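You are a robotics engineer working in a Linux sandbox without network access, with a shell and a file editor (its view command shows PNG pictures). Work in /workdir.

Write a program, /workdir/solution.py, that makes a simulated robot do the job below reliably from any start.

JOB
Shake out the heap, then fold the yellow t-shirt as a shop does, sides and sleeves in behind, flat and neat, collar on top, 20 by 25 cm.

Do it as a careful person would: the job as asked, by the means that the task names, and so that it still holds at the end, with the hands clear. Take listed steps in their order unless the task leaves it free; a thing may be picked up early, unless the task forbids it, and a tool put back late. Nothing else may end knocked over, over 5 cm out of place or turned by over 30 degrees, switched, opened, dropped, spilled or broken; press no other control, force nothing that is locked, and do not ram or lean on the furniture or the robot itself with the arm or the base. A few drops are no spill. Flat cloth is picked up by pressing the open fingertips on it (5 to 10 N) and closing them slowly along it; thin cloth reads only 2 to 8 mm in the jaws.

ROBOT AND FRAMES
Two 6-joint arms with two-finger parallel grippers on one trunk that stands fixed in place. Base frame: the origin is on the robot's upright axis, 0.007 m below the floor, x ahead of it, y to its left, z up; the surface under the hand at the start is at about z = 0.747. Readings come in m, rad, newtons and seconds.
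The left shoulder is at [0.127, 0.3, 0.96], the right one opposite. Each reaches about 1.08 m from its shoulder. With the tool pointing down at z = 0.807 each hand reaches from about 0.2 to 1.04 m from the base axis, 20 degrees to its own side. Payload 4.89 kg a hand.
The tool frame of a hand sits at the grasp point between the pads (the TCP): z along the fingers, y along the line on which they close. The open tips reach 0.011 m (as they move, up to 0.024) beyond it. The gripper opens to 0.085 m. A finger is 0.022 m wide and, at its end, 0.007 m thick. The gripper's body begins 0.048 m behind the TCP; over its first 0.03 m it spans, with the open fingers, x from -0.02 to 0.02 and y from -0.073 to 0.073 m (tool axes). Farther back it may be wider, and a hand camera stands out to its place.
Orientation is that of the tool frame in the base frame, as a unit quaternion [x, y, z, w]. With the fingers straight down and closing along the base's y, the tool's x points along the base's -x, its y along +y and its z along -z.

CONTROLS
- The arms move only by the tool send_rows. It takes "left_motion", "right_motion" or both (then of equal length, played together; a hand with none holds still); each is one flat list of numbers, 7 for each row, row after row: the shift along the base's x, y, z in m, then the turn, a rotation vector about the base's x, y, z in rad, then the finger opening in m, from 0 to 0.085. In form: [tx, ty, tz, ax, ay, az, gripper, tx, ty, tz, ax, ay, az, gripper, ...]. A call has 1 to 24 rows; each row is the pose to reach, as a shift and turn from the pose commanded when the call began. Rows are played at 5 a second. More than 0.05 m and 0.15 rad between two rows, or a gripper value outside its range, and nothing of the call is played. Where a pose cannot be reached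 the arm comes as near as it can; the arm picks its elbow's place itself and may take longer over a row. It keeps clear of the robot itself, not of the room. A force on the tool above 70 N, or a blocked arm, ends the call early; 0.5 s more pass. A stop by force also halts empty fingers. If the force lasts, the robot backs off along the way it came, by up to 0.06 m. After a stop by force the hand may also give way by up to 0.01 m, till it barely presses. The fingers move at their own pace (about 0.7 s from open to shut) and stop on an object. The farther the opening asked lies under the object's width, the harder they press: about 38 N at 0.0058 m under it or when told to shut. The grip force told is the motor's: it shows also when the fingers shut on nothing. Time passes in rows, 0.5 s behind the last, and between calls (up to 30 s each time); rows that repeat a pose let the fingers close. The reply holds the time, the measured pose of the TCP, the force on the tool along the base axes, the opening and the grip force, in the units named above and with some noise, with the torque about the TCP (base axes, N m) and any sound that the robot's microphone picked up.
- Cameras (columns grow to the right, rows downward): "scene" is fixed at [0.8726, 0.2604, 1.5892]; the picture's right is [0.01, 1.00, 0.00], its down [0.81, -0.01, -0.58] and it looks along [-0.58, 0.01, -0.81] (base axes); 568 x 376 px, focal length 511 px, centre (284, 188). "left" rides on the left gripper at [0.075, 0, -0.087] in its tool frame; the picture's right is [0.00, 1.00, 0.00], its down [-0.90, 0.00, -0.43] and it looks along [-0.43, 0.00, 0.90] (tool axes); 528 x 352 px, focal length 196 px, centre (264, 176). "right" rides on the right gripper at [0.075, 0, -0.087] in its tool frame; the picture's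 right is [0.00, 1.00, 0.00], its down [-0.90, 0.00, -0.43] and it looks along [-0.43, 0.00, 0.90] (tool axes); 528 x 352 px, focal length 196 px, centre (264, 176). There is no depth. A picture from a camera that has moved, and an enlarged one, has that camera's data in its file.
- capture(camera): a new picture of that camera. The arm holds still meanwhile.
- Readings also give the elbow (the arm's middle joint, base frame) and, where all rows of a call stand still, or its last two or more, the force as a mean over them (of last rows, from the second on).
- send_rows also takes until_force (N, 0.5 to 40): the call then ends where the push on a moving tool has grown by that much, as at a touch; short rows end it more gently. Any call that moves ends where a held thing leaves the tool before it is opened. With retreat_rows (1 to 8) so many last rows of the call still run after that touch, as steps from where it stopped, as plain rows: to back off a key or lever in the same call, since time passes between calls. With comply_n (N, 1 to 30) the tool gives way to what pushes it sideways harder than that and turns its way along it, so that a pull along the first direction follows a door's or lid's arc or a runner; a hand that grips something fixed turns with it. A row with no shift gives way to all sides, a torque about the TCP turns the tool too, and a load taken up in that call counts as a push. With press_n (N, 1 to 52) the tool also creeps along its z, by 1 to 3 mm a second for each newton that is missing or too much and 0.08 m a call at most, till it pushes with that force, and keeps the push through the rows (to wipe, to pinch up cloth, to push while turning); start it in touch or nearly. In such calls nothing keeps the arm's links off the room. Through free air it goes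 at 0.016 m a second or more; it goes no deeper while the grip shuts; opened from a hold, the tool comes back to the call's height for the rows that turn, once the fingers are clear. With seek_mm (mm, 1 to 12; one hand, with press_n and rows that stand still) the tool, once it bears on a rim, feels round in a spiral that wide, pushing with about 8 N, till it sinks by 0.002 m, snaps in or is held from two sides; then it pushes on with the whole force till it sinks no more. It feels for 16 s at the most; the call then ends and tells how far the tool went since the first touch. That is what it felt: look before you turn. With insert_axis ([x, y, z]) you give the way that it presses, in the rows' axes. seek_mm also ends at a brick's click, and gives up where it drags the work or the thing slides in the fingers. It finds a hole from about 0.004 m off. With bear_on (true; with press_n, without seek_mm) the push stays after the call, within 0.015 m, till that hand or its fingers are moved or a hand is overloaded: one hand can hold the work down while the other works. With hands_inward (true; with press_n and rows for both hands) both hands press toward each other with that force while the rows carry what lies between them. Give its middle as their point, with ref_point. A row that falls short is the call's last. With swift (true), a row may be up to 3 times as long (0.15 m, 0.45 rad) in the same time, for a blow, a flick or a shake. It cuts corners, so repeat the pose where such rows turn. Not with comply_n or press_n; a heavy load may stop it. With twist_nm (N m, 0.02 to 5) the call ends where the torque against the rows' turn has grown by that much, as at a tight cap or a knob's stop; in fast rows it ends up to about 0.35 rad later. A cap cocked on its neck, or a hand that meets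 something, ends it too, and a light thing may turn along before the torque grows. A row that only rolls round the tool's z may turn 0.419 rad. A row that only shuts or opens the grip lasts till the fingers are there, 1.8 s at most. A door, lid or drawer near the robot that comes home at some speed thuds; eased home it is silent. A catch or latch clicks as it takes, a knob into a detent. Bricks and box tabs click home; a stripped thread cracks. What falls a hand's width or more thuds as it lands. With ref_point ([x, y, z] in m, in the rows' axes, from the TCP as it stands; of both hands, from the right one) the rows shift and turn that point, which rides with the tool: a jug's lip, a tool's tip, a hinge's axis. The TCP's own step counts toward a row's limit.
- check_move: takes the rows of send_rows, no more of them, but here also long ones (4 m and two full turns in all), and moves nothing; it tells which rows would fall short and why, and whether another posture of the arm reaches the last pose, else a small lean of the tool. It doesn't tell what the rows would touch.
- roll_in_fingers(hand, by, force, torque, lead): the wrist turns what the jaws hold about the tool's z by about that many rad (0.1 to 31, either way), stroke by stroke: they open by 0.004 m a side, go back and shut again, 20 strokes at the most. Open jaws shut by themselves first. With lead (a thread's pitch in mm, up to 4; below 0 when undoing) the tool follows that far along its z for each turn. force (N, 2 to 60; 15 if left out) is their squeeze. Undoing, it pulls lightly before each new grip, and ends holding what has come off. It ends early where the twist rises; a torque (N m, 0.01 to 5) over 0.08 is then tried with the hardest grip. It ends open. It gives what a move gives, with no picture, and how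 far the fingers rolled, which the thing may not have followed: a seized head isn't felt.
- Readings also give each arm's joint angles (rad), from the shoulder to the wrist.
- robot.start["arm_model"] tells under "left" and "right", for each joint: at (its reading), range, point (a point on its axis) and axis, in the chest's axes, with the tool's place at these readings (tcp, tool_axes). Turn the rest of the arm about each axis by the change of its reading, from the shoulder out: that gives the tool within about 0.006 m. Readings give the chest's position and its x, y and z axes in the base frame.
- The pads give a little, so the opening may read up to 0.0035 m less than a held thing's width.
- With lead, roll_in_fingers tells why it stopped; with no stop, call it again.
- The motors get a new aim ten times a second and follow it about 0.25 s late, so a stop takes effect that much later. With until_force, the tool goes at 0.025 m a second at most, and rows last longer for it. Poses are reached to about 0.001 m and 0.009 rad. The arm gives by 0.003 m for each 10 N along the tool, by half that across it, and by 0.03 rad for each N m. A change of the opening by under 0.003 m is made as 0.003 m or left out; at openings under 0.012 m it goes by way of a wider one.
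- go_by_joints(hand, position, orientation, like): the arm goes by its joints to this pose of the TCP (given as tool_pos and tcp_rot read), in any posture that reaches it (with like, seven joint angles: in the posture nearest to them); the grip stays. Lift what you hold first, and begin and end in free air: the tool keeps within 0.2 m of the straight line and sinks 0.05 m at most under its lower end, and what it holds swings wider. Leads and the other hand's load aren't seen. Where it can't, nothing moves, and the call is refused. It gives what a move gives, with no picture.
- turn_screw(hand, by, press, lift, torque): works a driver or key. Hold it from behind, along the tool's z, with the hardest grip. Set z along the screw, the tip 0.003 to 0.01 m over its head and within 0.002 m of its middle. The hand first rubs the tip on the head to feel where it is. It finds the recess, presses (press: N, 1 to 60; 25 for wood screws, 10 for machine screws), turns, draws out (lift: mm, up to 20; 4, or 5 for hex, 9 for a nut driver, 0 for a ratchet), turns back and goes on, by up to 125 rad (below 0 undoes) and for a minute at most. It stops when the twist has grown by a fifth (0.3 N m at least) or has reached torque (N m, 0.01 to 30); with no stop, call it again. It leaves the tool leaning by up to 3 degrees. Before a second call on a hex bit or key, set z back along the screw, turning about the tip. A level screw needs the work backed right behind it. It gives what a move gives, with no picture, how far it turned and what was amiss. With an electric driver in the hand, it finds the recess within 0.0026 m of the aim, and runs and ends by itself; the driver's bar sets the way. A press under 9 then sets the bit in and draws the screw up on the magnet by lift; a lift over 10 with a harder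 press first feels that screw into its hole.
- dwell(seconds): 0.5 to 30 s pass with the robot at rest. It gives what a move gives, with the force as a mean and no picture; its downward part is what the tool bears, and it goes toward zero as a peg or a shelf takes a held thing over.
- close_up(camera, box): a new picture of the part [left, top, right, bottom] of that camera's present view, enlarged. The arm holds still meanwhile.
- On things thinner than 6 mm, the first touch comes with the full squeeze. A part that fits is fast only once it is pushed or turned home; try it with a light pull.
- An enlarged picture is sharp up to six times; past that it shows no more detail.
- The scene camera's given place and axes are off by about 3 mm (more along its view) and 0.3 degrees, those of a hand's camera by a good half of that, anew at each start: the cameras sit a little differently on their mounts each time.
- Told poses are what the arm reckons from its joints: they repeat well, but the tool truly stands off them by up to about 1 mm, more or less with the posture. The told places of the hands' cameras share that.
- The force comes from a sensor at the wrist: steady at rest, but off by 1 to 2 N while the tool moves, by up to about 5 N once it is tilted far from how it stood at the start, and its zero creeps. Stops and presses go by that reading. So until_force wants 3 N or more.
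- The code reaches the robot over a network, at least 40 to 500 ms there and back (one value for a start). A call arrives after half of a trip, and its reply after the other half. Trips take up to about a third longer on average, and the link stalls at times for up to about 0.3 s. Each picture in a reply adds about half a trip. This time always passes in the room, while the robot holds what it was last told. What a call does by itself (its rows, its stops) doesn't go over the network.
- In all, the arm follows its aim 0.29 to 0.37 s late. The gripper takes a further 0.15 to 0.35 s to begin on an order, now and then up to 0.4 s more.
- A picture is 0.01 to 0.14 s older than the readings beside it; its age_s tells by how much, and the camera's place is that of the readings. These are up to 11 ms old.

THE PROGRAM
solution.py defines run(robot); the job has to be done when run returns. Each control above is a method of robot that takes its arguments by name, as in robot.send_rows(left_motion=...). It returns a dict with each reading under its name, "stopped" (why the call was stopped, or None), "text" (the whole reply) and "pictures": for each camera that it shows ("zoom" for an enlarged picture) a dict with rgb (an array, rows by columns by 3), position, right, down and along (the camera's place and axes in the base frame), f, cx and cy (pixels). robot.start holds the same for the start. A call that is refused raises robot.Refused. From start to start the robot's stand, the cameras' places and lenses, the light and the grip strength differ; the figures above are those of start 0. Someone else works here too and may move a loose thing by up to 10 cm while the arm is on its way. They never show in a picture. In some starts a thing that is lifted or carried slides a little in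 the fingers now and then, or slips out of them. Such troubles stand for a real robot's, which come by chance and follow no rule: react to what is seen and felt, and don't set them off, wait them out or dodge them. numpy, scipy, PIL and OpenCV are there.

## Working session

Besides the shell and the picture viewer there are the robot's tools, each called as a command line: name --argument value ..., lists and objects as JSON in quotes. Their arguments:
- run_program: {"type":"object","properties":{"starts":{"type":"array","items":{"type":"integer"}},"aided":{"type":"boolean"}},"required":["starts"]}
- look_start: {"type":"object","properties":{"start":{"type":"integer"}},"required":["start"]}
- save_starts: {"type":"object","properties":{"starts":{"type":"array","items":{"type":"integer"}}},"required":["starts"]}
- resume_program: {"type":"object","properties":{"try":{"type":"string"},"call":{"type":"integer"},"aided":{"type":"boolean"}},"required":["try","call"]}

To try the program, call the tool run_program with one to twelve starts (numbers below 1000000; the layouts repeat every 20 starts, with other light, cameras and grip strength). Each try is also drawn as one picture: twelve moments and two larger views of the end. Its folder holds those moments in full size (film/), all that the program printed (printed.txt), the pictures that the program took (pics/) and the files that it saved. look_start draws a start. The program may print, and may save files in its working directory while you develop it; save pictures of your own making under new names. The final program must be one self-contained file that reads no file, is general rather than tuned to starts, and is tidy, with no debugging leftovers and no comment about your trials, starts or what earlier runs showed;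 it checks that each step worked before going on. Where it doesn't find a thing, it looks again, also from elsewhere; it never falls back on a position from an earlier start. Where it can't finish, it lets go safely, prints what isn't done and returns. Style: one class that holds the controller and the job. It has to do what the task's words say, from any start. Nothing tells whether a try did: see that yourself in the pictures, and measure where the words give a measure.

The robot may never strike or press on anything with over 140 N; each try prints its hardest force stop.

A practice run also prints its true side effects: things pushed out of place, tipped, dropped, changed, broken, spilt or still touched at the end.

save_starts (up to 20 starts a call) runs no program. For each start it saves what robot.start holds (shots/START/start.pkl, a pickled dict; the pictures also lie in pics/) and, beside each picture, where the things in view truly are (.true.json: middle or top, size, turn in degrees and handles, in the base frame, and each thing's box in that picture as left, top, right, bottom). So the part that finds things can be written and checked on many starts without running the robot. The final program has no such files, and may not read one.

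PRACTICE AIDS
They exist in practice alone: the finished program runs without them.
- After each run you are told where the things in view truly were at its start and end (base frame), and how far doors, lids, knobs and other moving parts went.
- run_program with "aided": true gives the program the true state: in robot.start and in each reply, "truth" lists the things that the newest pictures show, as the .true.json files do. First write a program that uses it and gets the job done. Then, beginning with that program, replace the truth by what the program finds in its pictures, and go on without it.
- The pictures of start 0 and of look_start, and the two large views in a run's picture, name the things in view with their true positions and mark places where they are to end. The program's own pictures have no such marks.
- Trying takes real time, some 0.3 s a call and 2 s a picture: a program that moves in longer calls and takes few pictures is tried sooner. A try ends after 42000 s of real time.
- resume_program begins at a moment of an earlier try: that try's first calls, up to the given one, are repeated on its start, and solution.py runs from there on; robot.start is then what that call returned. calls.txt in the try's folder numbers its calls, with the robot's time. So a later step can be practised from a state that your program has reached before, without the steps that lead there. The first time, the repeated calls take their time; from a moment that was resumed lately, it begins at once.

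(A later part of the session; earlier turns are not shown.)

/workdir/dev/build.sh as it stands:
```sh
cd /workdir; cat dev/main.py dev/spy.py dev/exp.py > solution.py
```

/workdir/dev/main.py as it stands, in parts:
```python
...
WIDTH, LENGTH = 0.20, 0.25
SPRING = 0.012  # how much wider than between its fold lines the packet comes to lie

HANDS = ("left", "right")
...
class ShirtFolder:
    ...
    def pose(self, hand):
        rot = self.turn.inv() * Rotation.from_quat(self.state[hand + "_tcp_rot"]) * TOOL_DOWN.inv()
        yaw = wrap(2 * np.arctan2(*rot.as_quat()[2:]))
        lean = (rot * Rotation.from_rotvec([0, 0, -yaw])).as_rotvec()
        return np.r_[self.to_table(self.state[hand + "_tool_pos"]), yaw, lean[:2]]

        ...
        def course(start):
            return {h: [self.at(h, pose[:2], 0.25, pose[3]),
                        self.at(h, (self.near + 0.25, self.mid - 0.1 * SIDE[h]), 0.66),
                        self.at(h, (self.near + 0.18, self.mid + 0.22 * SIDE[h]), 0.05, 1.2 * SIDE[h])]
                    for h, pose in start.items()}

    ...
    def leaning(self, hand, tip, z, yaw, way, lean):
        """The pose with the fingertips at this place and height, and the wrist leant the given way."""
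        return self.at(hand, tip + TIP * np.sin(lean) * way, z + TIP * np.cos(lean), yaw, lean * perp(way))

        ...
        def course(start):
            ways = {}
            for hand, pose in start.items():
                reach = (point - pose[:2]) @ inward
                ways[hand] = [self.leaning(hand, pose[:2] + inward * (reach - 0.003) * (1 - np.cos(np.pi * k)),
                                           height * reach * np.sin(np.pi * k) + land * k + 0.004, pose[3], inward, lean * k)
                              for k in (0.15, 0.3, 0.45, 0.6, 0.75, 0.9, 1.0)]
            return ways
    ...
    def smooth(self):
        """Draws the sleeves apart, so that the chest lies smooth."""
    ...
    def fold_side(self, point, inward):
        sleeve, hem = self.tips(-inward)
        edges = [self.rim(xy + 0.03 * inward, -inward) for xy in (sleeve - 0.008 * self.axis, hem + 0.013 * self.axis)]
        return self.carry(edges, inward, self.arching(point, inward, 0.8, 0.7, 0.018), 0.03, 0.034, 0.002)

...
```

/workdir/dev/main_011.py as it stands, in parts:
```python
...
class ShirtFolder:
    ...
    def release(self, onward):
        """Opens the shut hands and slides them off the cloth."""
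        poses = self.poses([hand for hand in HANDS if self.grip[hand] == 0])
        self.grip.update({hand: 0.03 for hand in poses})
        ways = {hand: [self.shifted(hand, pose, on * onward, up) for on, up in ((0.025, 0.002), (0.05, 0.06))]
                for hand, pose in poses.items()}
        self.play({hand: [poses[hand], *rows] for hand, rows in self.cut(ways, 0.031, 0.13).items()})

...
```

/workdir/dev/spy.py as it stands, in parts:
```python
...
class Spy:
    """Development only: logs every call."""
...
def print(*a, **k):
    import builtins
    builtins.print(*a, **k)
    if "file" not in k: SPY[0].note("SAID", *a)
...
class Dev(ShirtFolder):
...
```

```bash
cd /workdir; sed -n 420,1000p dev/main.py
```

```text
        found = []
        for tip, sharp in sorted(zip(tips, self.sharpness(tips)), key=lambda corner: -corner[1]):
            if sharp > 0.1 and all(np.linalg.norm(tip - other) > 0.06 for other, _ in found) or not found:
                found.append((tip, sharp))
        return found

    def rim(self, point, way, half=0.003):
        """Where a strip through a point leaves the cloth, going the given way."""
        cloth = self.cloth - point
        return point + way * (cloth[np.abs(cloth @ perp(way)) < half] @ way).max(initial=0.0)

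    def tips(self, outward):
        """The end of the sleeve and the corner of the hem on one side of the open shirt."""
        out, up = self.outline @ outward, self.outline @ self.axis - (self.outline @ self.axis).max()
        sleeve = np.argmax(np.where((up > -0.18) & (up < -0.07), out + 0.3 * up, -np.inf))
        return self.outline[[sleeve, np.argmax(np.where(up < -0.3, out - up, -np.inf))]]

    def straight_edge(self, inward):
        """The long edge that faces against this way: a point on it, its own way inward, and how crooked it is."""
        along, depth = self.outline @ perp(inward), self.outline @ inward
        marks = np.linspace(along.min() + 0.06, along.max() - 0.06, 20)
        edge = np.array([depth[np.abs(along - mark) < 0.01].min() for mark in marks])
        slope, offset = np.polyfit(marks, edge, 1)
        middle = marks.mean() * perp(inward) + edge.mean() * inward
        return middle, unit(inward - slope * perp(inward)), np.abs(edge - slope * marks - offset).max()

    def packet(self):
        """Centre, length and width of the least rectangle round the cloth, and how full it is. Updates the axis."""
        angle = np.radians(cv2.minAreaRect(self.outline.astype("f4"))[2])
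        self.axis = max((turned(AWAY, angle + k * np.pi / 2) for k in range(4)), key=lambda way: way @ self.axis)
        axes = np.array([self.axis, perp(self.axis)])
        low, high = np.percentile(self.cloth @ axes.T, [0.05, 99.95], axis=0)
        length, width = high - low
        return (low + high) / 2 @ axes, length, width, len(self.cloth) * PIXEL ** 2 / (length * width)

    def outside_pattern(self, uv):
        return lookup(self.sheet, (uv - MIDDLE) / PIXEL + 250)

    @staticmethod
    def to_pattern(lie, xy):
        return turned(xy - np.stack(lie[:2], -1), -lie[2]) + MIDDLE

    @staticmethod
    def from_pattern(lie, uv):
        return turned(uv - MIDDLE, lie[2]) + np.stack(lie[:2], -1)

    def misfit(self, lie, count=110):
        """How far the outline is from that of the pattern lying so, and how far the pattern sticks out of it."""
        edge, rim = along_outline(self.outline, count), along_outline(PATTERN, count)
        out = np.maximum(self.outside_shirt(self.from_pattern(lie, rim)), 0)
        sleeves = np.abs(rim[:, 0]) > 0.18
        return np.concatenate([self.outside_pattern(self.to_pattern(lie, edge)), np.where(sleeves, 0.5, 1.0) * out], -1)

    def body_misfit(self, lie):
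        """How far sides, hem and shoulders are from those of the pattern lying so."""
        uv = self.to_pattern(lie, along_outline(self.outline, 240))
        u, v = np.abs(uv[:, 0]), uv[:, 1]
        sides, hem, top = (v < -0.23) & (v > -0.41), (v < -0.3) & (u < 0.145), (v > -0.15) & (u < 0.13)
        return np.r_[(u - HEM[0]) * sides, 0.45 * (HEM[1] - v) * hem, 0.65 * self.outside_pattern(uv) * top]

    @staticmethod
    def refine(errors, seed):
        return seed - 1 + least_squares(lambda step: errors(seed - 1 + step), np.ones(3), loss="soft_l1", f_scale=0.004,
                                        diff_step=1e-3, max_nfev=25).x

    def fit(self):
        """The lie of the pattern that best explains the outline, and how far its body is off. Updates the axis."""
        places = from_cell(np.argwhere(self.field[::10, ::10] < 0.01)[:, ::-1] * 10)
        angles = np.arange(0, 2 * np.pi, 0.1)
        grid = np.column_stack([np.repeat(places, len(angles), 0), np.tile(angles, len(places))])
        rough = np.abs(self.misfit(grid.T[:, :, None], 30)).mean(1)
        lies = []
        for _ in range(2):
            seed = grid[np.argmin(rough)]
            rough[np.abs(wrap(grid[:, 2] - seed[2])) < 0.5] = np.inf
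            lies.append(self.refine(self.misfit, seed))
        lie = self.refine(self.body_misfit, min(lies, key=lambda lie: np.abs(self.misfit(lie)).mean()))
        self.axis = turned(perp(AWAY), lie[2])
        return lie, np.sort(np.abs(self.body_misfit(lie)))[-3]

    def sleeve_is_out(self, lie, outward):
        return (self.tips(outward)[0] - lie[:2]) @ outward > HEM[0] + 0.02

    # ---- pinching

    def aside(self, hand):
        return self.at(hand, (self.near + 0.16, self.mid + 0.34 * SIDE[hand]), 0.40)

    def plans(self, spots, course, turnable=False):
        """Each way to give the spots a hand and a turn of the wrist that leaves the arms room for the whole course."""
        for hands, flips in product(permutations(HANDS, len(spots)), product((0, np.pi), repeat=len(spots))):
            start, closing = {}, {}
            for hand, (xy, inward), flip in zip(hands, spots, flips):
                lean = self.at(hand, xy, TIP)[4:]
                if turnable and np.linalg.norm(lean) > 0.06:
                    inward = unit(lean) * np.copysign(1, lean @ inward)
                start[hand], closing[hand] = np.r_[xy, TIP, wrap(bearing(inward) - np.pi / 2 + flip), lean], inward
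            uneven = max(abs(perp(closing[h]) @ start[h][4:]) + 0.3 * np.linalg.norm(start[h][4:]) for h in hands)
            if uneven > 0.25:
                continue
            ways = {h: [self.at(h, start[h][:2], HOVER, start[h][3]), start[h], *way] for h, way in course(start).items()}
            ways = {hand: ways.get(hand) or [self.aside(hand)] * len(ways[hands[0]]) for hand in HANDS}
            room = self.rooms(ways).min()
            if room > 0:
                merit = min(room, 0.05) - 0.15 * uneven - 0.002 * sum(abs(pose[3]) for pose in start.values())
                yield dict(merit=merit, hands=hands, closing=closing, ways=ways)

    def choose(self, plans):
        """The best of the plans that the robot can carry out from where it stands, or None."""
        for plan in sorted(plans, key=lambda plan: -plan["merit"]):
            for route in self.routes({hand: way[0] for hand, way in plan["ways"].items()}):
                if self.clear({hand: route[hand] + way[1:] for hand, way in plan["ways"].items()}):
                    return plan
        return None

    def pinch(self, plan, width, thick, slack=0.015):
        """Presses the open fingers on the cloth and gathers it. Tells whether each hand got some."""
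        self.travel({hand: way[0] for hand, way in plan["ways"].items()}, width)
        start = {hand: plan["ways"][hand][1] for hand in plan["hands"]}
        drifts = {hand: self.drift(hand, pose[:2]) for hand, pose in start.items()}
        moved = any(np.linalg.norm(shift) > slack or changed > 0.15 for shift, changed in drifts.values())
        self.looked_again = moved and not self.looked_again
        if self.looked_again:
            return False
        self.move({hand: [self.at(hand, pose[:2] + np.clip(drifts[hand][0], -slack, slack), TIP + thick, pose[3])]
                   for hand, pose in start.items()})
        shut = np.r_[np.zeros(2 + int(thick / 0.004)), 0.3, 0.6, 1.0]
        motions = self.motions({hand: self.pose(hand) + np.outer(shut * width / 2, np.r_[inward, 0, 0, 0, 0])
                                for hand, inward in plan["closing"].items()})
        for hand in start:
            motions[hand + "_motion"][6::7] = ((1 - shut) * width).tolist()
            self.grip[hand] = 0.0
        self.state = self.robot.send_rows(**motions, press_n=7.0)
        if any(self.state[hand + "_opening"] > 0.012 for hand in start):
            self.state = self.robot.dwell(seconds=0.5)
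        return all(map(self.holding, start))

    def holding(self, hand):
        return 0.0008 < self.state[hand + "_opening"] < 0.02

    def release(self, onward):
        """Opens the shut hands and slides them off the cloth."""
        poses = self.poses([hand for hand in HANDS if self.grip[hand] == 0])
        self.grip.update({hand: 0.03 for hand in poses})
        onward = onward if isinstance(onward, dict) else dict.fromkeys(HANDS, onward)
        ways = {hand: [self.shifted(hand, pose, on * onward[hand], up) for on, up in ((0.025, 0.002), (0.05, 0.06))]
                for hand, pose in poses.items()}
        self.play({hand: [poses[hand], *rows] for hand, rows in self.cut(ways, 0.031, 0.13).items()})

    def let_go(self):
        """Lowers whatever the hands still hold onto the table and opens them."""
        poses = self.poses([hand for hand in HANDS if self.grip[hand] == 0])
        if not poses:
            return
        x, z = np.min(list(poses.values()), axis=0)[[0, 2]]
        back = np.clip(x - self.near - 0.1, 0, z) * AWAY
        try:
            if z > 0.08 and any(map(self.holding, poses)):
                self.move({hand: [self.at(hand, pose[:2] - back, pose[2] - z + 0.07, pose[3])]
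                           for hand, pose in poses.items()})
        except (RuntimeError, self.robot.Refused) as trouble:
            print(f"The shirt could not be lowered all the way: {trouble}.")
        self.grip.update({hand: 0.04 for hand in poses})
        self.state = self.robot.send_rows(**self.motions({hand: [self.pose(hand)] for hand in poses}))

    # ---- shaking out

    def corner_spot(self, tip):
        inward = self.inward(tip)
        return tip + 0.018 * inward, inward

    def edge_spots(self, a, b):
        """The spots at both ends of an edge, gathered across it."""
        inwards = self.inward(a), self.inward(b)
        across = perp(unit(b - a))
        across *= np.copysign(1, across @ sum(inwards))
        return [(tip + 0.017 * inward + 0.005 * across, across) for tip, inward in zip((a, b), inwards)]

    def in_line(self, x, y, z, span, yaws, lean=0.0):
        return {hand: self.at(hand, (x, y + SIDE[hand] * span / 2), z, yaws[hand], (0.0, -lean)) for hand in HANDS}

    def hanging(self, start):
        """The course from the table to where the shirt hangs across in front of the robot, and on to its last pose."""
        left, right = start["left"][:2], start["right"][:2]
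        chord, centre, goal = left - right, (left + right) / 2, np.array([self.near + 0.52, self.mid])
        swing, span = wrap(np.pi / 2 - bearing(chord)), max(np.linalg.norm(chord) - 0.02, 0.14)
        ways = {hand: [self.at(hand, centre + k * (goal - centre) + SIDE[hand] * span / 2 * turned(unit(chord), k * swing),
                               z, start[hand][3] + k * swing)
                       for k, z in ((0.0, 0.10), (0.3, 0.30), (0.65, 0.45), (1.0, HANG))] for hand in HANDS}
        end = self.in_line(self.near, self.mid, TIP, max(span, 0.3), {hand: way[-1][3] for hand, way in ways.items()})
        return {hand: [*way, end[hand]] for hand, way in ways.items()}

    def spreading_plans(self, kind, spots):
        for plan in self.plans(spots, self.hanging, turnable=True):
            left, right = (plan["ways"][hand][1][:2] for hand in HANDS)
            yield {**plan, "kind": kind, "gap": np.linalg.norm(left - right),
                   "turns_over": perp(right - left) @ (self.cloth.mean(0) - left) < 0}

    def plan_for_open(self, lie, face_up):
        """Holds that differ from the last one open the folds which that left. The hem is to be held last, face down.

        Any other hold had better leave the face up, as taking the hem after it mostly turns the shirt over.
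        """
        outwards = perp(self.axis), -perp(self.axis)
        sleeves, hems = zip(*map(self.tips, outwards))
        square = self.sharpness(hems) > (0.25 if self.share() > 0.83 else 0.32)
        holds = [("sleeves", 0.0, [self.corner_spot(tip) for tip in sleeves])]
        if all(square) and np.linalg.norm(hems[0] - hems[1]) > 0.28:
            holds.append(("hem", 1.0, self.edge_spots(*hems)))
        for outward, sleeve, hem, is_square in zip(outwards, sleeves, hems, square):
            if is_square and self.sleeve_is_out(lie, outward):
                holds.append(("side", 2 * (sleeve - lie[:2]) @ outward, [self.corner_spot(hem), self.corner_spot(sleeve)]))
        plans = []
        for kind, merit, spots in holds:
            new = any(all(np.linalg.norm(xy - old) > 0.08 for old in self.held) for xy, _ in spots)
            for plan in self.spreading_plans(kind, spots):
                face_down = plan["turns_over"] == face_up
                plans.append({**plan, "merit": plan["merit"] + merit + 2 * (face_down == (kind == "hem")) + 4 * new})
        return self.choose(plans)

    def plan_for_crumpled(self):
        """What hung lowest the last time is an edge or a corner of the shirt itself: that is held next."""
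        def depth(tip):
            return tip[0] - self.held[0][0] if self.held else 0.0

        edges, pairs = [], []
        for (a, sharp_a), (b, sharp_b) in combinations(self.corners(), 2):
            gap, sharp = np.linalg.norm(a - b), sharp_a + sharp_b
            crooked = np.abs(self.outside_shirt(np.linspace(a, b, 20))).max()
            if min(depth(a), depth(b)) > 0.12 and min(sharp_a, sharp_b) > 0.28 and 0.2 < gap < 0.47 and crooked < 0.06:
                edges.append((10 + sharp + 2 * (depth(a) + depth(b)) - 5 * crooked, "edge", self.edge_spots(a, b)))
            elif gap > 0.15:
                promise = gap + 0.3 * sharp + 3 * max(depth(a), depth(b)) - 0.15 * abs(a[0] - b[0])
                pairs.append((promise, "corners", [self.corner_spot(a), self.corner_spot(b)]))
        holds = sorted(edges + pairs, key=lambda hold: -hold[0])[:8]
        return next(filter(None, (self.choose(self.spreading_plans(kind, spots)) for _, kind, spots in holds)), None)

    LAG = 0.045

    def spread(self, plan):
        """Lifts the pinched shirt, stretches and shakes it in the air, and draws it down onto the table."""
        lag = {hand: self.LAG * (plan["kind"] == "side" and hand == plan["hands"][0]) for hand in HANDS}
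        rising = {hand: [*way[:-2], self.at(hand, way[-2][:2], HANG - lag[hand], way[-2][3])]
                  for hand, way in self.hanging(self.poses()).items()}
        self.move(rising, 0.075)
        reach = plan["gap"] + 0.03 if plan["kind"] == "side" else 0.6
        self.move({hand: [np.r_[pose[0], self.mid + SIDE[hand] * reach / 2, pose[2:]]]
                   for hand, pose in self.poses().items()}, until_force=3.5)
        if not all(map(self.holding, HANDS)):
            raise RuntimeError("the shirt slipped out of a hand")
        tops = {hand: pose - [0, 0.01 * SIDE[hand], 0, 0, 0, 0] for hand, pose in self.poses().items()}
        shakes = np.outer([0, 1, 1, 0, 0, 1, 1, 0, 0, 0], [-0.09, 0, 0.07, 0, 0, 0])
        self.play({hand: top + shakes for hand, top in tops.items()}, swift=True)
        lean = np.clip((self.to_base([self.near, self.mid, 0])[0] - 0.36) / 0.25, 0, 0.5)
        self.move({hand: [self.at(hand, (x + k * (self.near + lag[hand] - x), y), z + k * (TIP + 0.012 - z), yaw,
                                  (0.0, -k * lean)) for k in (0.25, 0.5, 0.75, 1.0)]
                   for hand, (x, y, z, yaw, _, _) in tops.items()}, 0.06)
        self.held = [pose[:2] for pose in self.poses().values()]
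        self.release(-AWAY)

    def toss(self, spots):
        """Lifts the shirt with one hand at the first of these spots in reach, shakes it and draws it along the table."""
        def course(start):
            return {h: [self.at(h, pose[:2], 0.25, pose[3]),
                        self.at(h, (self.near + 0.25, self.mid - 0.1 * SIDE[h]), 0.66),
                        self.at(h, (self.near + 0.18, self.mid + 0.22 * SIDE[h]), 0.05, 1.2 * SIDE[h])]
                    for h, pose in start.items()}

        self.held = []
        plan = next(filter(None, (self.choose(self.plans([spot], course, turnable=True)) for spot in spots)), None)
        if plan is None:
            raise RuntimeError("the shirt is out of reach")
        if self.pinch(plan, 0.04, 0.008, slack=0.03):
            hand, = plan["hands"]
            lifted, top, end = course(self.poses([hand]))[hand]
            self.move({hand: [lifted, top]}, 0.08)
            shakes = np.outer([1, 1, 0, 0] * 3, [0, 0.07 * SIDE[hand], -0.10, 0.35, 0, 0])
            self.play({hand: top + shakes}, swift=True)
            self.move({hand: [end]}, 0.07)
        self.let_go()

    def shake_out(self):
        """Spreads the shirt again and again until it lies flat and face down, with its hem toward the robot."""
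        crumpled, slack = 0, 0.011
        for count in range(22):
            self.look()
            crumpled = 0 if self.share() > 0.755 else crumpled + 1
            if crumpled:
                plan = self.plan_for_crumpled()
            else:
                lie, off = self.fit()
                face_up = self.neckline(self.from_pattern(lie, np.zeros(2))) > 0.62
                if not face_up and self.axis @ AWAY > 0.96:
                    if off < slack and all(self.sleeve_is_out(lie, s * perp(self.axis)) for s in (1, -1)):
                        return
                    slack = min(slack + 0.003, 0.018)
                plan = self.plan_for_open(lie, face_up)
            if plan is None or crumpled > 5 or count == 12:
                spots = [self.corner_spot(tip) for tip, _ in self.corners()]
                self.toss(spots[count % 3:] + spots)
                crumpled = 0
            elif self.pinch(plan, 0.04, 0.008, slack=0.015 if self.share() > 0.33 else 0.03):
                self.spread(plan)
            else:
                self.let_go()
        raise RuntimeError("the shirt does not come to lie flat")

    # ---- folding

    def leaning(self, hand, tip, z, yaw, way, lean):
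        """The pose with the fingertips at this place and height, and the wrist leant the given way."""
        return self.at(hand, tip + TIP * np.sin(lean) * way, z + TIP * np.cos(lean), yaw, lean * perp(way))

    def arching(self, point, inward, height, lean, land):
        """The course that carries pinched edges over the line through a point and lays them down beyond it."""
        def course(start):
            ways = {}
            for hand, pose in start.items():
                reach = (point - pose[:2]) @ inward
                ways[hand] = [self.leaning(hand, pose[:2] + inward * (reach - 0.003) * (1 - np.cos(np.pi * k)),
                                           height * reach * np.sin(np.pi * k) + land * k + 0.004, pose[3], inward, lean * k)
                              for k in (0.15, 0.3, 0.45, 0.6, 0.75, 0.9, 1.0)]
            return ways
        return course

    def carry(self, edges, inward, course, bite, width, thick):
        """Pinches so much cloth at two places on an edge, carries it along a course and lets go."""
        spots = [(xy + (bite - width / 2) * inward, inward) for xy in edges]
        plan = self.choose(self.plans(spots, course))
        if plan is None:
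            raise RuntimeError("the arms have no room for a fold")
        if not self.pinch(plan, width, thick):
            return False
        self.move(course(self.poses()), 0.035)
        self.release(inward)
        return True

    def smooth(self):
        """Draws the sleeves apart, so that the chest lies smooth."""
        def course(start):
            middle = np.mean(list(start.values()), axis=0)[:2]
            return {hand: [self.shifted(hand, pose, on * unit(pose[:2] - middle), 0.012) for on in (0.015, 0.06)]
                    for hand, pose in start.items()}

        self.fit()
        spots = [(self.rim(self.tips(way)[0] - 0.03 * way - 0.008 * self.axis, way) - 0.013 * way, -way)
                 for way in (perp(self.axis), -perp(self.axis))]
        plan = self.choose(self.plans(spots, course))
        if plan is None:
            return True
        if not self.pinch(plan, 0.034, 0.002):
            return False
        ways = course(self.poses())
        self.move({hand: way[:1] for hand, way in ways.items()})
        self.move({hand: way[1:] for hand, way in ways.items()}, until_force=3.0)
        self.move({hand: [self.shifted(hand, pose, 0.015 * plan["closing"][hand], -0.005)] for hand, pose in self.poses().items()})
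        self.release({hand: -way for hand, way in plan["closing"].items()})
        return True

    def fold_side(self, point, inward):
        sleeve, hem = self.tips(-inward)
        edges = [self.rim(xy + 0.03 * inward, -inward) for xy in (sleeve - 0.008 * self.axis, hem + 0.013 * self.axis)]
        return self.carry(edges, inward, self.arching(point, inward, 0.8, 0.7, 0.018), 0.03, 0.034, 0.002)

    def fold_left_side(self):
        lie, off = self.fit()
        if off > 0.026:
            raise RuntimeError("the shirt no longer lies flat")
        return self.fold_side(lie[:2] + (WIDTH - SPRING) / 2 * perp(self.axis), -perp(self.axis))

    def fold_right_side(self):
        point, across, crooked = self.straight_edge(-perp(self.axis))
        self.axis = perp(across)
        waist = point - 0.12 * self.axis
        if crooked > 0.015 or abs((self.rim(waist, across) - waist) @ across - HEM[0] - (WIDTH - SPRING) / 2) > 0.022:
            raise RuntimeError("the first side did not fold in straight")
        return self.fold_side(point + (WIDTH - SPRING) * across, -across)

    def fold_hem_up(self):
        centre, length, width, fill = self.packet()
        if length < 0.43 or abs(width - WIDTH) > 0.025 or fill < 0.85:
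            raise RuntimeError("the second side did not fold in straight")
        edges = [self.rim(centre + s * 0.072 * perp(self.axis), -self.axis) for s in (1, -1)]
        line = centre + (length / 2 - LENGTH) * self.axis
        return self.carry(edges, self.axis, self.arching(line, self.axis, 0.6, 0.6, 0.03), 0.031, 0.034, 0.006)

    def turn_over(self):
        """Lifts the packet by its fold until it hangs, and lays it down again on its other face."""
        def course(start):
            return {hand: [self.leaning(hand, pose[:2] + on * self.axis, z, pose[3], self.axis, lean)
                           for on, z, lean in self.TURN] for hand, pose in start.items()}

        centre, length, width, fill = self.packet()
        if abs(length - LENGTH) > 0.03 or abs(width - WIDTH) > 0.035 or fill < 0.82:
            raise RuntimeError("the hem did not fold up straight")
        edges = [self.rim(centre + s * 0.072 * perp(self.axis), -self.axis, 0.011) for s in (1, -1)]
        return self.carry(edges, self.axis, course, self.BITE, 0.055, 0.012)

    TURN = ((0.03, 0.12, 0), (-0.02, 0.23, 0), (-0.14, 0.26, 0.1), (-0.02, 0.15, 0.45), (0.12, 0.03, 0.7))
    BITE = 0.04
    FIRST = 0

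    def fold(self):
        """Each step first checks what the one before it left."""
        for step, level in ((self.smooth, 0.003), (self.fold_left_side, 0.008), (self.fold_right_side, 0.01),
                            (self.fold_hem_up, 0.018), (self.turn_over, 0.018))[self.FIRST:]:
            for _ in range(4):
                if step():
                    break
                self.let_go()
                self.look(self.level)
            else:
                raise RuntimeError("the fingers get no hold of the shirt's edge")
            self.look(level)
        self.axis = -self.axis

    def inspect(self, tolerance):
        centre, length, width, fill = self.packet()
        size = f"{100 * width:.1f} by {100 * length:.1f} cm"
        if max(abs(width - WIDTH), abs(length - LENGTH)) > tolerance or fill < 0.86:
            raise RuntimeError(f"the packet measures {size} and fills {fill:.0%} of that")
        if self.neckline(centre + (length / 2 - 0.007) * self.axis) < 0.62:
            raise RuntimeError("the collar does not show on top")
        print(f"The shirt is folded to {size}, collar on top.")

    # ---- the job

    def undo(self):
        """Shakes the folds out of a shirt that is folded too far to be spread by its corners."""
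        self.look(0.01)
        if len(self.cloth) * PIXEL ** 2 < 0.105:
            centre = self.packet()[0]
            self.toss([self.corner_spot(self.rim(centre, way)) for way in (self.axis, -self.axis)])

    def run(self):
        try:
            self.survey()
        except (RuntimeError, self.robot.Refused) as trouble:
            print(f"Not done: the shirt is neither shaken out nor folded; {trouble}.")
            return
        folding = False
        for tolerance in (0.018, 0.02, 0.022, 0.024, 0.026, 0.028, 0.03, 0.03):
            try:
                if folding:
                    self.undo()
                folding = False
                self.shake_out()
                folding = True
                self.fold()
                self.inspect(tolerance)
                return
            except (RuntimeError, self.robot.Refused) as trouble:
                print(f"Trouble: {trouble}.")
                self.let_go()
        try:
            self.look()
        except (RuntimeError, self.robot.Refused) as trouble:
            print(f"Trouble: {trouble}.")
        print("Not done: the shirt is not folded neatly." if folding else "Not done: the shirt is neither flat nor folded.")
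```

```bash
cd /workdir; cat dev/exp.py; cat dev/spy.py; cat dev/tail.py; cat dev/sum.sh
```

```text
CAP = 215
STARTS = [23, 24, 25, 26, 30, 32, 33, 21, 47, 48, 57, 59]
def run(robot):
    k = Dev(Spy(robot))
    i = STARTS.index(k.robot.number) if k.robot.number in STARTS else 0
    v = i % 3
    if v == 0:
        k.TURN = ((0.04, 0.10, 0), (0.0, 0.16, 0), (-0.11, 0.18, 0.15), (0.03, 0.16, 0.5), (0.10, 0.09, 0.7), (0.145, 0.025, 0.85)); k.BITE = 0.04
    if v == 1:
        k.TURN = ((0.03, 0.12, 0), (0.0, 0.19, 0), (-0.12, 0.215, 0.1), (0.02, 0.17, 0.45), (0.09, 0.10, 0.6), (0.13, 0.03, 0.7)); k.BITE = 0.04
    if v == 2:
        k.TURN = ((0.03, 0.12, 0), (-0.01, 0.205, 0), (-0.13, 0.23, 0.1), (-0.01, 0.15, 0.5), (0.105, 0.04, 0.85), (0.135, 0.022, 0.9)); k.BITE = 0.045
    k.LAG = 0.045 * (i // 3 % 2); k.FIRST = int(i % 4 == 3)
    k.note("VARIANT", v, k.LAG, k.FIRST)
    try:
        k.run()
    except TimeoutError:
        print("CAP")

import os, time, json, pickle, re
class Spy:
    """Development only: logs every call."""
    def __init__(self, robot):
        self.r = robot; self.start = robot.start; self.Refused = robot.Refused; self.t0 = time.time(); self.n = 0
        self.f = open("log.txt", "w"); self.truth = None; self.cpu = time.process_time()
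        m = re.search(r"start(\d+)", os.getcwd()); self.number = int(m.group(1)) if m else 0
    def note(self, *a):
        print(*[np.round(x, 3).tolist() if isinstance(x, (np.ndarray, float)) else x for x in a], file=self.f, flush=True)
    def __getattr__(self, name):
        fn = getattr(self.r, name)
        def call(**kw):
            cpu = time.process_time() - self.cpu
            try: r = fn(**kw)
            except self.Refused as e:
                self.note("REFUSED", name, e); raise
            self.last = r; self.n += 1; self.cpu = time.process_time()
            opts = {k: (len(v) // 7 if k.endswith("motion") else v) for k, v in kw.items()}
            s = f"#{self.n} real {time.time()-self.t0:.0f} cpu {cpu:.1f} sim {r.get('time_s')} {name} {opts}"
            if "left_tool_pos" in r and name not in ("capture", "close_up", "check_move"):
                for h in ("left", "right"):
                    if h + "_motion" in kw or name != "send_rows":
                        s += f" | {h[0]} {r[h+'_tool_pos']} F{r[h+'_ft_force']} o{r[h+'_opening']} g{r[h+'_finger_force']}"
            for line in r.get("text", "").split("\n"):
                if line and not re.match(r"(time_s|left_|right_|chest|stops so far|taken|every row|[0-9.]+ times|(left|right) joints allow)", line): s += "\n      ! " + line[:250]
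            for t in r.get("truth") or []:
                if "shirt" in t["name"] and t != self.truth and name in ("capture", "close_up"):
                    self.truth = t; s += "\n      truth " + json.dumps({k: v for k, v in t.items() if k not in ("name", "box", "corners")})
            print(s, file=self.f, flush=True)
            return r
        return call


def print(*a, **k):
    import builtins
    builtins.print(*a, **k)
    if "file" not in k: SPY[0].note("SAID", *a)
SPY = [None]

class Dev(ShirtFolder):
    def __init__(s, robot):
        super().__init__(robot); s.note = robot.note; s.lie = None; s.looks = 0; SPY[0] = robot
    def dump(s, name, **kw):
        pickle.dump(dict(turn=s.turn.as_rotvec(), origin=s.origin, truth=s.robot.truth, level=s.level, near=s.near, mid=s.mid, held=s.held, axis=s.axis,
                         state={k: v for k, v in s.state.items() if k != "pictures"}, **kw), open(name + ".pkl", "wb"))
    def show(s, tag, marks=()):
        rgb = np.ascontiguousarray(s.sample(s.view, s.view["rgb"], from_cell(np.dstack(np.indices(MAP_SHAPE)[::-1])), s.level)[0])
        if s.lie is None: cv2.polylines(rgb, [to_cell(s.outline).round().astype("i4")], True, (0, 255, 0), 1)
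        else: cv2.polylines(rgb, [to_cell(s.from_pattern(s.lie, along_outline(PATTERN, 200))).round().astype("i4")], True, (255, 0, 255), 1)
        for m, c in zip(marks, ((255, 0, 0), (0, 160, 0))):
            if m[2] < 0.1: cv2.circle(rgb, tuple(int(round(v)) for v in to_cell(m[:2])), 4, c, -1)
        t = s.robot.truth
        if t:
            for k, c in zip("HHSSN", t["own_corners"] + [t["neck"]]):
                cv2.putText(rgb, k, tuple(int(v) for v in to_cell(s.to_table(c)[:2]) + [-4, 4]), 0, 0.4, (0, 0, 255), 1)
        cv2.putText(rgb, f"{s.robot.number} {tag} #{s.robot.n}" + (f" open {t['lies_open']}" if t else ""), (5, 422), 0, 0.6, (255, 255, 255), 2)
        name = f"v{s.robot.n:03d}_{tag}"; cv2.imwrite(name + ".png", rgb[..., ::-1]); s.dump(name, pics=s.pics)
    def zoom(s, xy, size, tag, camera="left"):
        pic = s.view if camera == "left" else s.robot.start["pictures"]["scene"]; p = s.to_base([*xy, s.level])
        u, v = s.project(pic, p); half = size * pic["f"] / np.linalg.norm(p - pic["position"])
        box = [max(u - 1.5 * half, 0), max(v - half, 0), min(u + 1.5 * half, 2 * pic["cx"] - 1), min(v + half, 2 * pic["cy"] - 1)]
        if box[3] - box[1] < 20 or box[2] - box[0] < 20: return
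        s.robot.close_up(camera=camera, box=[int(b) for b in box]); s.keep(tag)
    def keep(s, tag, **kw):
        pic = s.robot.last["pictures"]["zoom"]; name = f"z{s.robot.n:03d}_{tag}"; s.dump(name, pic=pic, **kw); cv2.imwrite(name + ".png", pic["rgb"][..., ::-1])
    def find_shirt(s, pics):
        s.pics = pics; s.lie = None; ok = super().find_shirt(pics); t = s.robot.truth
        s.note("LOOK", ok and len(s.cloth) * PIXEL ** 2, t and (t["lies_open"], round(1000 * (t.get("top_z", 0) - s.origin[2])))); return ok
    def survey(s):
        super().survey(); s.note("TABLE", np.degrees(s.turn.as_rotvec()[2]), s.turn.inv().apply(s.origin), "near", s.near, "mid", s.mid)
    def fit(s):
        lie, off = super().fit(); s.lie = lie
        s.note("BODY", off, [round(float((s.tips(o)[0] - lie[:2]) @ o - HEM[0]), 3) for o in (perp(s.axis), -perp(s.axis))]); return lie, off
    def neckline(s, top):
        v = super().neckline(top); s.keep("neck", top=top, up=s.axis); up = None
        if s.robot.truth:
            c = np.array(s.robot.truth["own_corners"])[:, :2]; up = bool(perp(c[2] - c[0]) @ (c[3] - c[1]) > 0)
        s.note("NECK", float(v), up); return v
    def drift(s, hand, place):
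        r = super().drift(hand, place); s.note("drift", hand, r[0], float(r[1])); return r
    def packet(s):
        r = super().packet(); s.note("PACKET", *r[1:]); return r
    def straight_edge(s, inward):
        r = super().straight_edge(inward); w = r[0] - 0.12 * s.axis; s.note("EDGE", float(r[2]), float((s.rim(w, r[1]) - w) @ r[1])); return r
    def pinch(s, plan, *a, **k):
        import inspect
        names = [f.function for f in inspect.stack(0)[1:5]]
        tag = plan.get("kind") or {"toss": "toss", "smooth": "foldsmooth", "fold_left_side": "fold0", "fold_right_side": "fold1", "fold_hem_up": "fold2", "turn_over": "fold3"}[next(n for n in names if n not in ("carry", "fold_side", "pinch"))]
        if s.state["time_s"] > CAP and not tag.startswith("fold"):
            s.show("end"); raise TimeoutError
        s.note("TRY", tag, plan.get("turns_over", ""), "room", float(s.rooms(plan["ways"]).min()))
        s.note("  at", {h: plan["ways"][h][1].round(3).tolist() for h in plan["hands"]})
        s.show(tag, [plan["ways"][h][1] for h in HANDS])
        if tag in ("fold2", "fold3"): s.zoom(s.cloth.mean(0), 0.28 if tag == "fold2" else 0.18, tag)
        ok = super().pinch(plan, *a, **k)
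        s.note("pinched" if ok else "MISSED", {h: (round(float(s.pose(h)[2]), 4), s.state[h + "_opening"]) for h in plan["hands"]}); return ok
    def inspect(s, tolerance):
        s.show("fold4"); s.zoom(s.cloth.mean(0), 0.18, "fold4"); s.zoom(s.cloth.mean(0), 0.18, "side4", "scene")
        super().inspect(tolerance)


def run(robot):
    ShirtFolder(robot).run()
cd /workdir; for d in runs/$1; do echo -n "== ${d#runs/} "; grep -E "^(VARIANT|LOOK|TRY|MISSED|SAID|REFUSED|BODY|NECK|PACKET)" $d/log.txt | sed -E 's/TRY //; s/ room.*//; s/LOOK [0-9.]+ \(([0-9.]+), ([0-9]+)\)/[\1,\2]/; s/NECK ([0-9.]+).*/n\1/; s/BODY /b/; s/ True/~/; s/ False/=/; s/PACKET /P/; s/, /,/g' | uniq | tr '\n' ' ' | cut -c1-1300; echo; done
```

```bash
cd /workdir; cp dev/main.py dev/main_012.py; python3 - <<'E'
import re
s=open('dev/main.py').read()
a=s.index("    def smooth(self):"); b=s.index("    def fold_side(self")
s=s[:a]+s[b:]
s=s.replace('''        onward = onward if isinstance(onward, dict) else dict.fromkeys(HANDS, onward)
''','').replace("on * onward[hand], up)","on * onward, up)")
s=s.replace('''    LAG = 0.045

''','').replace("self.LAG *","0.045 *")
s=s.replace('''    TURN = ((0.03, 0.12, 0), (-0.02, 0.23, 0), (-0.14, 0.26, 0.1), (-0.02, 0.15, 0.45), (0.12, 0.03, 0.7))
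    BITE = 0.04
    FIRST = 0

''','')
s=s.replace('''        def course(start):
            return {hand: [self.leaning(hand, pose[:2] + on * self.axis, z, pose[3], self.axis, lean)
                           for on, z, lean in self.TURN] for hand, pose in start.items()}
''','''        def course(start):
            stations = ((0.03, 0.12, 0), (-0.02, 0.23, 0), (-0.14, 0.26, 0.1), (-0.01, 0.15, 0.5), (0.115, 0.035, 0.85),
                        (0.145, 0.022, 0.9))
            return {hand: [self.leaning(hand, pose[:2] + on * self.axis, z, pose[3], self.axis, lean)
                           for on, z, lean in stations] for hand, pose in start.items()}
''').replace("course, self.BITE, 0.055","course, 0.05, 0.055")
s=s.replace('''((self.smooth, 0.003), (self.fold_left_side, 0.008), (self.fold_right_side, 0.01),
                            (self.fold_hem_up, 0.018), (self.turn_over, 0.018))[self.FIRST:]:''','''((self.fold_left_side, 0.008), (self.fold_right_side, 0.01), (self.fold_hem_up, 0.018),
                            (self.turn_over, 0.018)):''')
s=s.replace("SPRING = 0.012 ","SPRING = 0.02 ")
s=s.replace("(length / 2 - LENGTH) * self.axis","(length / 2 - LENGTH + 0.003) * self.axis")
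open('dev/main.py','w').write(s)
E
diff dev/main_012.py dev/main.py | head -100
cat > dev/exp.py <<'E'

CAP = 900
def run(robot):
    k = Dev(Spy(robot))
    try:
        k.run()
    except TimeoutError:
        print("CAP")
E
sh dev/build.sh; timeout 550 python3 dev/mock.py 2 | tail -20; sh dev/sum.sh '012_*'
```

```text
21c21
< SPRING = 0.012  # how much wider than between its fold lines the packet comes to lie
---
> SPRING = 0.02  # how much wider than between its fold lines the packet comes to lie
564,565c564
<         onward = onward if isinstance(onward, dict) else dict.fromkeys(HANDS, onward)
<         ways = {hand: [self.shifted(hand, pose, on * onward[hand], up) for on, up in ((0.025, 0.002), (0.05, 0.06))]
---
>         ways = {hand: [self.shifted(hand, pose, on * onward, up) for on, up in ((0.025, 0.002), (0.05, 0.06))]
657,658d655
<     LAG = 0.045
< 
661c658
<         lag = {hand: self.LAG * (plan["kind"] == "side" and hand == plan["hands"][0]) for hand in HANDS}
---
>         lag = {hand: 0.045 * (plan["kind"] == "side" and hand == plan["hands"][0]) for hand in HANDS}
757,778d753
<     def smooth(self):
<         """Draws the sleeves apart, so that the chest lies smooth."""
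<         def course(start):
<             middle = np.mean(list(start.values()), axis=0)[:2]
<             return {hand: [self.shifted(hand, pose, on * unit(pose[:2] - middle), 0.012) for on in (0.015, 0.06)]
<                     for hand, pose in start.items()}
< 
<         self.fit()
<         spots = [(self.rim(self.tips(way)[0] - 0.03 * way - 0.008 * self.axis, way) - 0.013 * way, -way)
<                  for way in (perp(self.axis), -perp(self.axis))]
<         plan = self.choose(self.plans(spots, course))
<         if plan is None:
<             return True
<         if not self.pinch(plan, 0.034, 0.002):
<             return False
<         ways = course(self.poses())
<         self.move({hand: way[:1] for hand, way in ways.items()})
<         self.move({hand: way[1:] for hand, way in ways.items()}, until_force=3.0)
<         self.move({hand: [self.shifted(hand, pose, 0.015 * plan["closing"][hand], -0.005)] for hand, pose in self.poses().items()})
<         self.release({hand: -way for hand, way in plan["closing"].items()})
<         return True
< 
803c778
<         line = centre + (length / 2 - LENGTH) * self.axis
---
>         line = centre + (length / 2 - LENGTH + 0.003) * self.axis
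808a784,785
>             stations = ((0.03, 0.12, 0), (-0.02, 0.23, 0), (-0.14, 0.26, 0.1), (-0.01, 0.15, 0.5), (0.115, 0.035, 0.85),
>                         (0.145, 0.022, 0.9))
810c787
<                            for on, z, lean in self.TURN] for hand, pose in start.items()}
---
>                            for on, z, lean in stations] for hand, pose in start.items()}
816,820c793
<         return self.carry(edges, self.axis, course, self.BITE, 0.055, 0.012)
< 
<     TURN = ((0.03, 0.12, 0), (-0.02, 0.23, 0), (-0.14, 0.26, 0.1), (-0.02, 0.15, 0.45), (0.12, 0.03, 0.7))
<     BITE = 0.04
<     FIRST = 0
---
>         return self.carry(edges, self.axis, course, 0.05, 0.055, 0.012)
824,825c797,798
<         for step, level in ((self.smooth, 0.003), (self.fold_left_side, 0.008), (self.fold_right_side, 0.01),
<                             (self.fold_hem_up, 0.018), (self.turn_over, 0.018))[self.FIRST:]:
---
>         for step, level in ((self.fold_left_side, 0.008), (self.fold_right_side, 0.01), (self.fold_hem_up, 0.018),
>                             (self.turn_over, 0.018)):
The shirt is folded to 18.2 by 25.2 cm, collar on top.
2 sim 160.2 awake 100 calls 134 {'room': 0.024, 'stretch': 0.8, 'len': 2.061, 'turn': 3.571} []
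    corners False room 0.195 | corners True room 0.154 | side True room 0.11 | hem True room 0.088 | fold0  room 0.043 | fold1  room 0.077 | fold2  room 0.024 | fold3  room 0.024 | SAID The shirt is folded to 18.2 by 25.2 cm, collar on top.
== 012_start21 VARIANT 1 0.0 1 [0.17,121] [0.17,127] corners= [0.65,31] edge~ [0.93,24] b0.008 [0.063,0.073] n0.383 b0.008 [0.063,0.073] fold0  [0.7,28] fold1  [0.51,31] P0.468 0.201 0.933 fold2  [0.27,43] P0.242 0.198 0.92 fold3  [0.27,32] P0.242 0.21 0.913 n0.969 SAID The shirt is folded to 21.0 by 24.2 cm,collar on top. 

== 012_start23 VARIANT 0 0.0 0 [0.17,112] [0.17,118] corners= MISSED {'right': (0.0302,0.0008),'left': (0.027,0.0048)} [0.17,101] corners~ [0.42,53] corners~ [0.64,37] edge~ [0.92,33] b0.01 [0.066,0.086] n0.953 side= [0.93,27] b0.01 [0.088,0.076] n0.981 hem~ [0.83,33] b0.013 [0.037,0.058] n0.251 side~ [0.78,38] b0.034 [0.059,0.09] n0.741 sleeves~ [0.73,25] SAID CAP 

== 012_start24 VARIANT 1 0.0 0 [0.17,116] [0.17,127] corners= [0.75,40] edge~ [0.95,24] b0.008 [0.085,0.083] n0.319 b0.008 [0.085,0.083] foldsmooth  [0.91,27] b0.012 [0.087,0.099] fold0  [0.67,39] fold1  [0.5,39] P0.465 0.201 0.951 fold2  [0.28,45] P0.248 0.202 0.92 fold3  [0.28,42] P0.269 0.202 0.933 SAID Trouble: the packet measures 20.2 by 26.9 cm and fills 93% of that. [0.28,42] P0.273 0.204 0.926 toss  [0.27,72] corners~ [0.58,45] edge~ [0.85,31] b0.024 [0.081,0.078] n0.98 SAID CAP 

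== 012_start25 VARIANT 2 0.0 0 [0.17,85] [0.17,94] corners= [0.55,33] edge~ [0.81,38] b0.023 [-0.024,0.071] n0.975 sleeves~ [0.7,47] edge~ [0.89,34] b0.006 [0.0,0.072] n0.957 side= [0.95,26] b0.007 [0.096,0.068] n0.996 hem~ [0.93,26] b0.007 [0.051,0.079] n0.323 b0.007 [0.051,0.079] foldsmooth  [0.87,30] b0.015 [0.089,0.091] fold0  [0.67,43] fold1  [0.48,38] P0.447 0.203 0.92 fold2  [0.28,48] P0.25 0.195 0.936 fold3  [0.29,43] P0.263 0.223 0.873 SAID Trouble: the packet measures 22.3 by 26.3 cm and fills 87% of that. [0.29,43] P0.266 0.223 0.877 SAID CAP 

== 012_start26 VARIANT 0 0.045 1 [0.17,118] corners= [0.57,41] edge~ [0.65,30] corners~ [0.58,30] corners~ [0.68,29] edge~ [0.9,25] b0.006 [0.056,0.072] n0.246 b0.006 [0.056,0.072] fold0  [0.73,36] fold1  [0.52,39] P0.483 0.203 0.929 fold2  [0.28,42] P0.237 0.204 0.94 fold3  [0.25,42] P0.23 0.208 0.926 SAID Trouble: the packet measures 20.8 by 23.0 cm and fills 93% of that. [0.25,42] P0.234 0.208 0.941 SAID CAP 

== 012_start30 VARIANT 1 0.045 0 [0.16,114] [0.16,116] corners~ [0.54,57] corners~ [0.73,42] edge~ [0.92,28] b0.015 [0.082,0.059] n0.937 side= [0.94,23] b0.009 [0.08,0.107] n0.977 hem~ [0.95,29] b0.009 [0.087,0.076] n0.226 b0.009 [0.087,0.076] foldsmooth  [0.88,32] b0.013 [0.093,0.094] fold0  [0.67,35] fold1  [0.48,38] P0.453 0.199 0.943 fold2  [0.27,41] P0.246 0.202 0.914 fold3  [0.28,44] P0.254 0.2 0.962 n0.234 SAID Trouble: the collar does not show on top. [0.28,44] P0.258 0.202 0.953 SAID CAP 

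== 012_start32 VARIANT 2 0.045 0 [0.17,112] [0.17,128] corners= [0.67,41] edge~ [0.86,36] b0.01 [0.034,0.034] n0.381 b0.01 [0.034,0.034] foldsmooth  [0.88,31] b0.016 [0.062,0.081] fold0  [0.68,34] fold1  [0.49,45] P0.459 0.206 0.91 fold2  [0.28,51] P0.248 0.209 0.898 fold3  [0.29,44] P0.254 0.209 0.901 n0.974 SAID The shirt is folded to 20.9 by 25.4 cm,collar on top. 

== 012_start33 VARIANT 0 0.0 0 [0.17,97] [0.17,103] corners~ [0.5,61] corners~ [0.67,31] edge~ [0.93,22] b0.007 [0.08,0.088] n0.96 side= [0.95,24] b0.006 [0.095,0.083] n0.976 hem~ [0.93,24] b0.006 [0.072,0.092] n0.299 b0.006 [0.072,0.092] foldsmooth  [0.9,23] b0.01 [0.081,0.097] fold0  [0.7,32] fold1  [0.51,30] P0.469 0.203 0.94 fold2  [0.28,50] P0.241 0.195 0.948 fold3  [0.24,48] P0.215 0.207 0.928 SAID Trouble: the packet measures 20.7 by 21.5 cm and fills 93% of that. [0.24,48] P0.217 0.205 0.931 SAID CAP 

== 012_start47 VARIANT 2 0.0 0 [0.17,126] [0.17,127] corners~ [0.55,48] edge~ [0.87,23] b0.009 [0.073,0.005] n0.963 side= [0.88,38] b0.025 [0.081,0.092] n0.927 hem~ [0.84,26] b0.018 [0.025,0.071] n0.204 side~ [0.91,26] b0.021 [0.066,0.091] n0.957 hem~ [0.79,31] b0.02 [0.034,-0.008] n0.27 sleeves~ [0.71,38] edge~ [0.87,30] b0.008 [0.045,0.035] n0.212 b0.008 [0.045,0.035] foldsmooth  [0.81,29] b0.02 [0.049,0.086] fold0  [0.64,38] fold1  [0.47,40] P0.422 0.2 0.932 SAID Trouble: the second side did not fold in straight. [0.47,40] P0.422 0.202 0.928 SAID CAP 

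== 012_start48 VARIANT 0 0.045 0 [0.17,116] [0.17,127] corners~ [0.6,38] edge~ [0.84,25] b0.01 [0.051,0.041] n0.947 side= [0.94,22] b0.01 [0.082,0.091] n0.952 hem~ [0.89,34] b0.007 [0.041,0.046] n0.336 b0.007 [0.041,0.046] foldsmooth  [0.87,26] b0.012 [0.089,0.053] fold0  [0.66,30] fold1  [0.49,40] P0.452 0.189 0.975 fold2  [0.28,46] P0.248 0.186 0.936 fold3  [0.24,45] P0.224 0.198 0.917 SAID Trouble: the packet measures 19.8 by 22.4 cm and fills 92% of that. [0.24,45] P0.227 0.204 0.916 SAID CAP 

== 012_start57 VARIANT 1 0.045 0 [0.17,114] [0.17,128] corners= [0.61,41] edge~ [0.92,29] b0.01 [0.079,0.075] n0.358 b0.01 [0.079,0.075] foldsmooth  [0.87,27] b0.022 [0.096,0.092] fold0  [0.67,31] fold1  [0.48,38] P0.429 0.203 0.948 SAID Trouble: the second side did not fold in straight. [0.48,38] P0.429 0.203 0.948 toss  [0.29,70] corners~ MISSED {'right': (0.0279,0.0003),'left': (0.0299,0.0041)} [0.29,67] corners= [0.61,33] edge~ [0.74,36] SAID CAP 

== 012_start59 VARIANT 2 0.045 1 [0.17,125] [0.17,127] corners~ [0.63,44] edge~ [0.88,31] b0.011 [0.073,0.061] n0.935 side= [0.95,21] b0.008 [0.08,0.102] n0.972 hem~ [0.93,29] b0.004 [0.084,0.055] n0.242 b0.004 [0.084,0.055] fold0  [0.71,30] fold1  [0.51,38] P0.468 0.2 0.948 fold2  [0.27,44] P0.244 0.198 0.936 fold3  [0.29,41] P0.262 0.217 0.899 n0.995 SAID The shirt is folded to 21.7 by 26.2 cm,collar on top. 
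```

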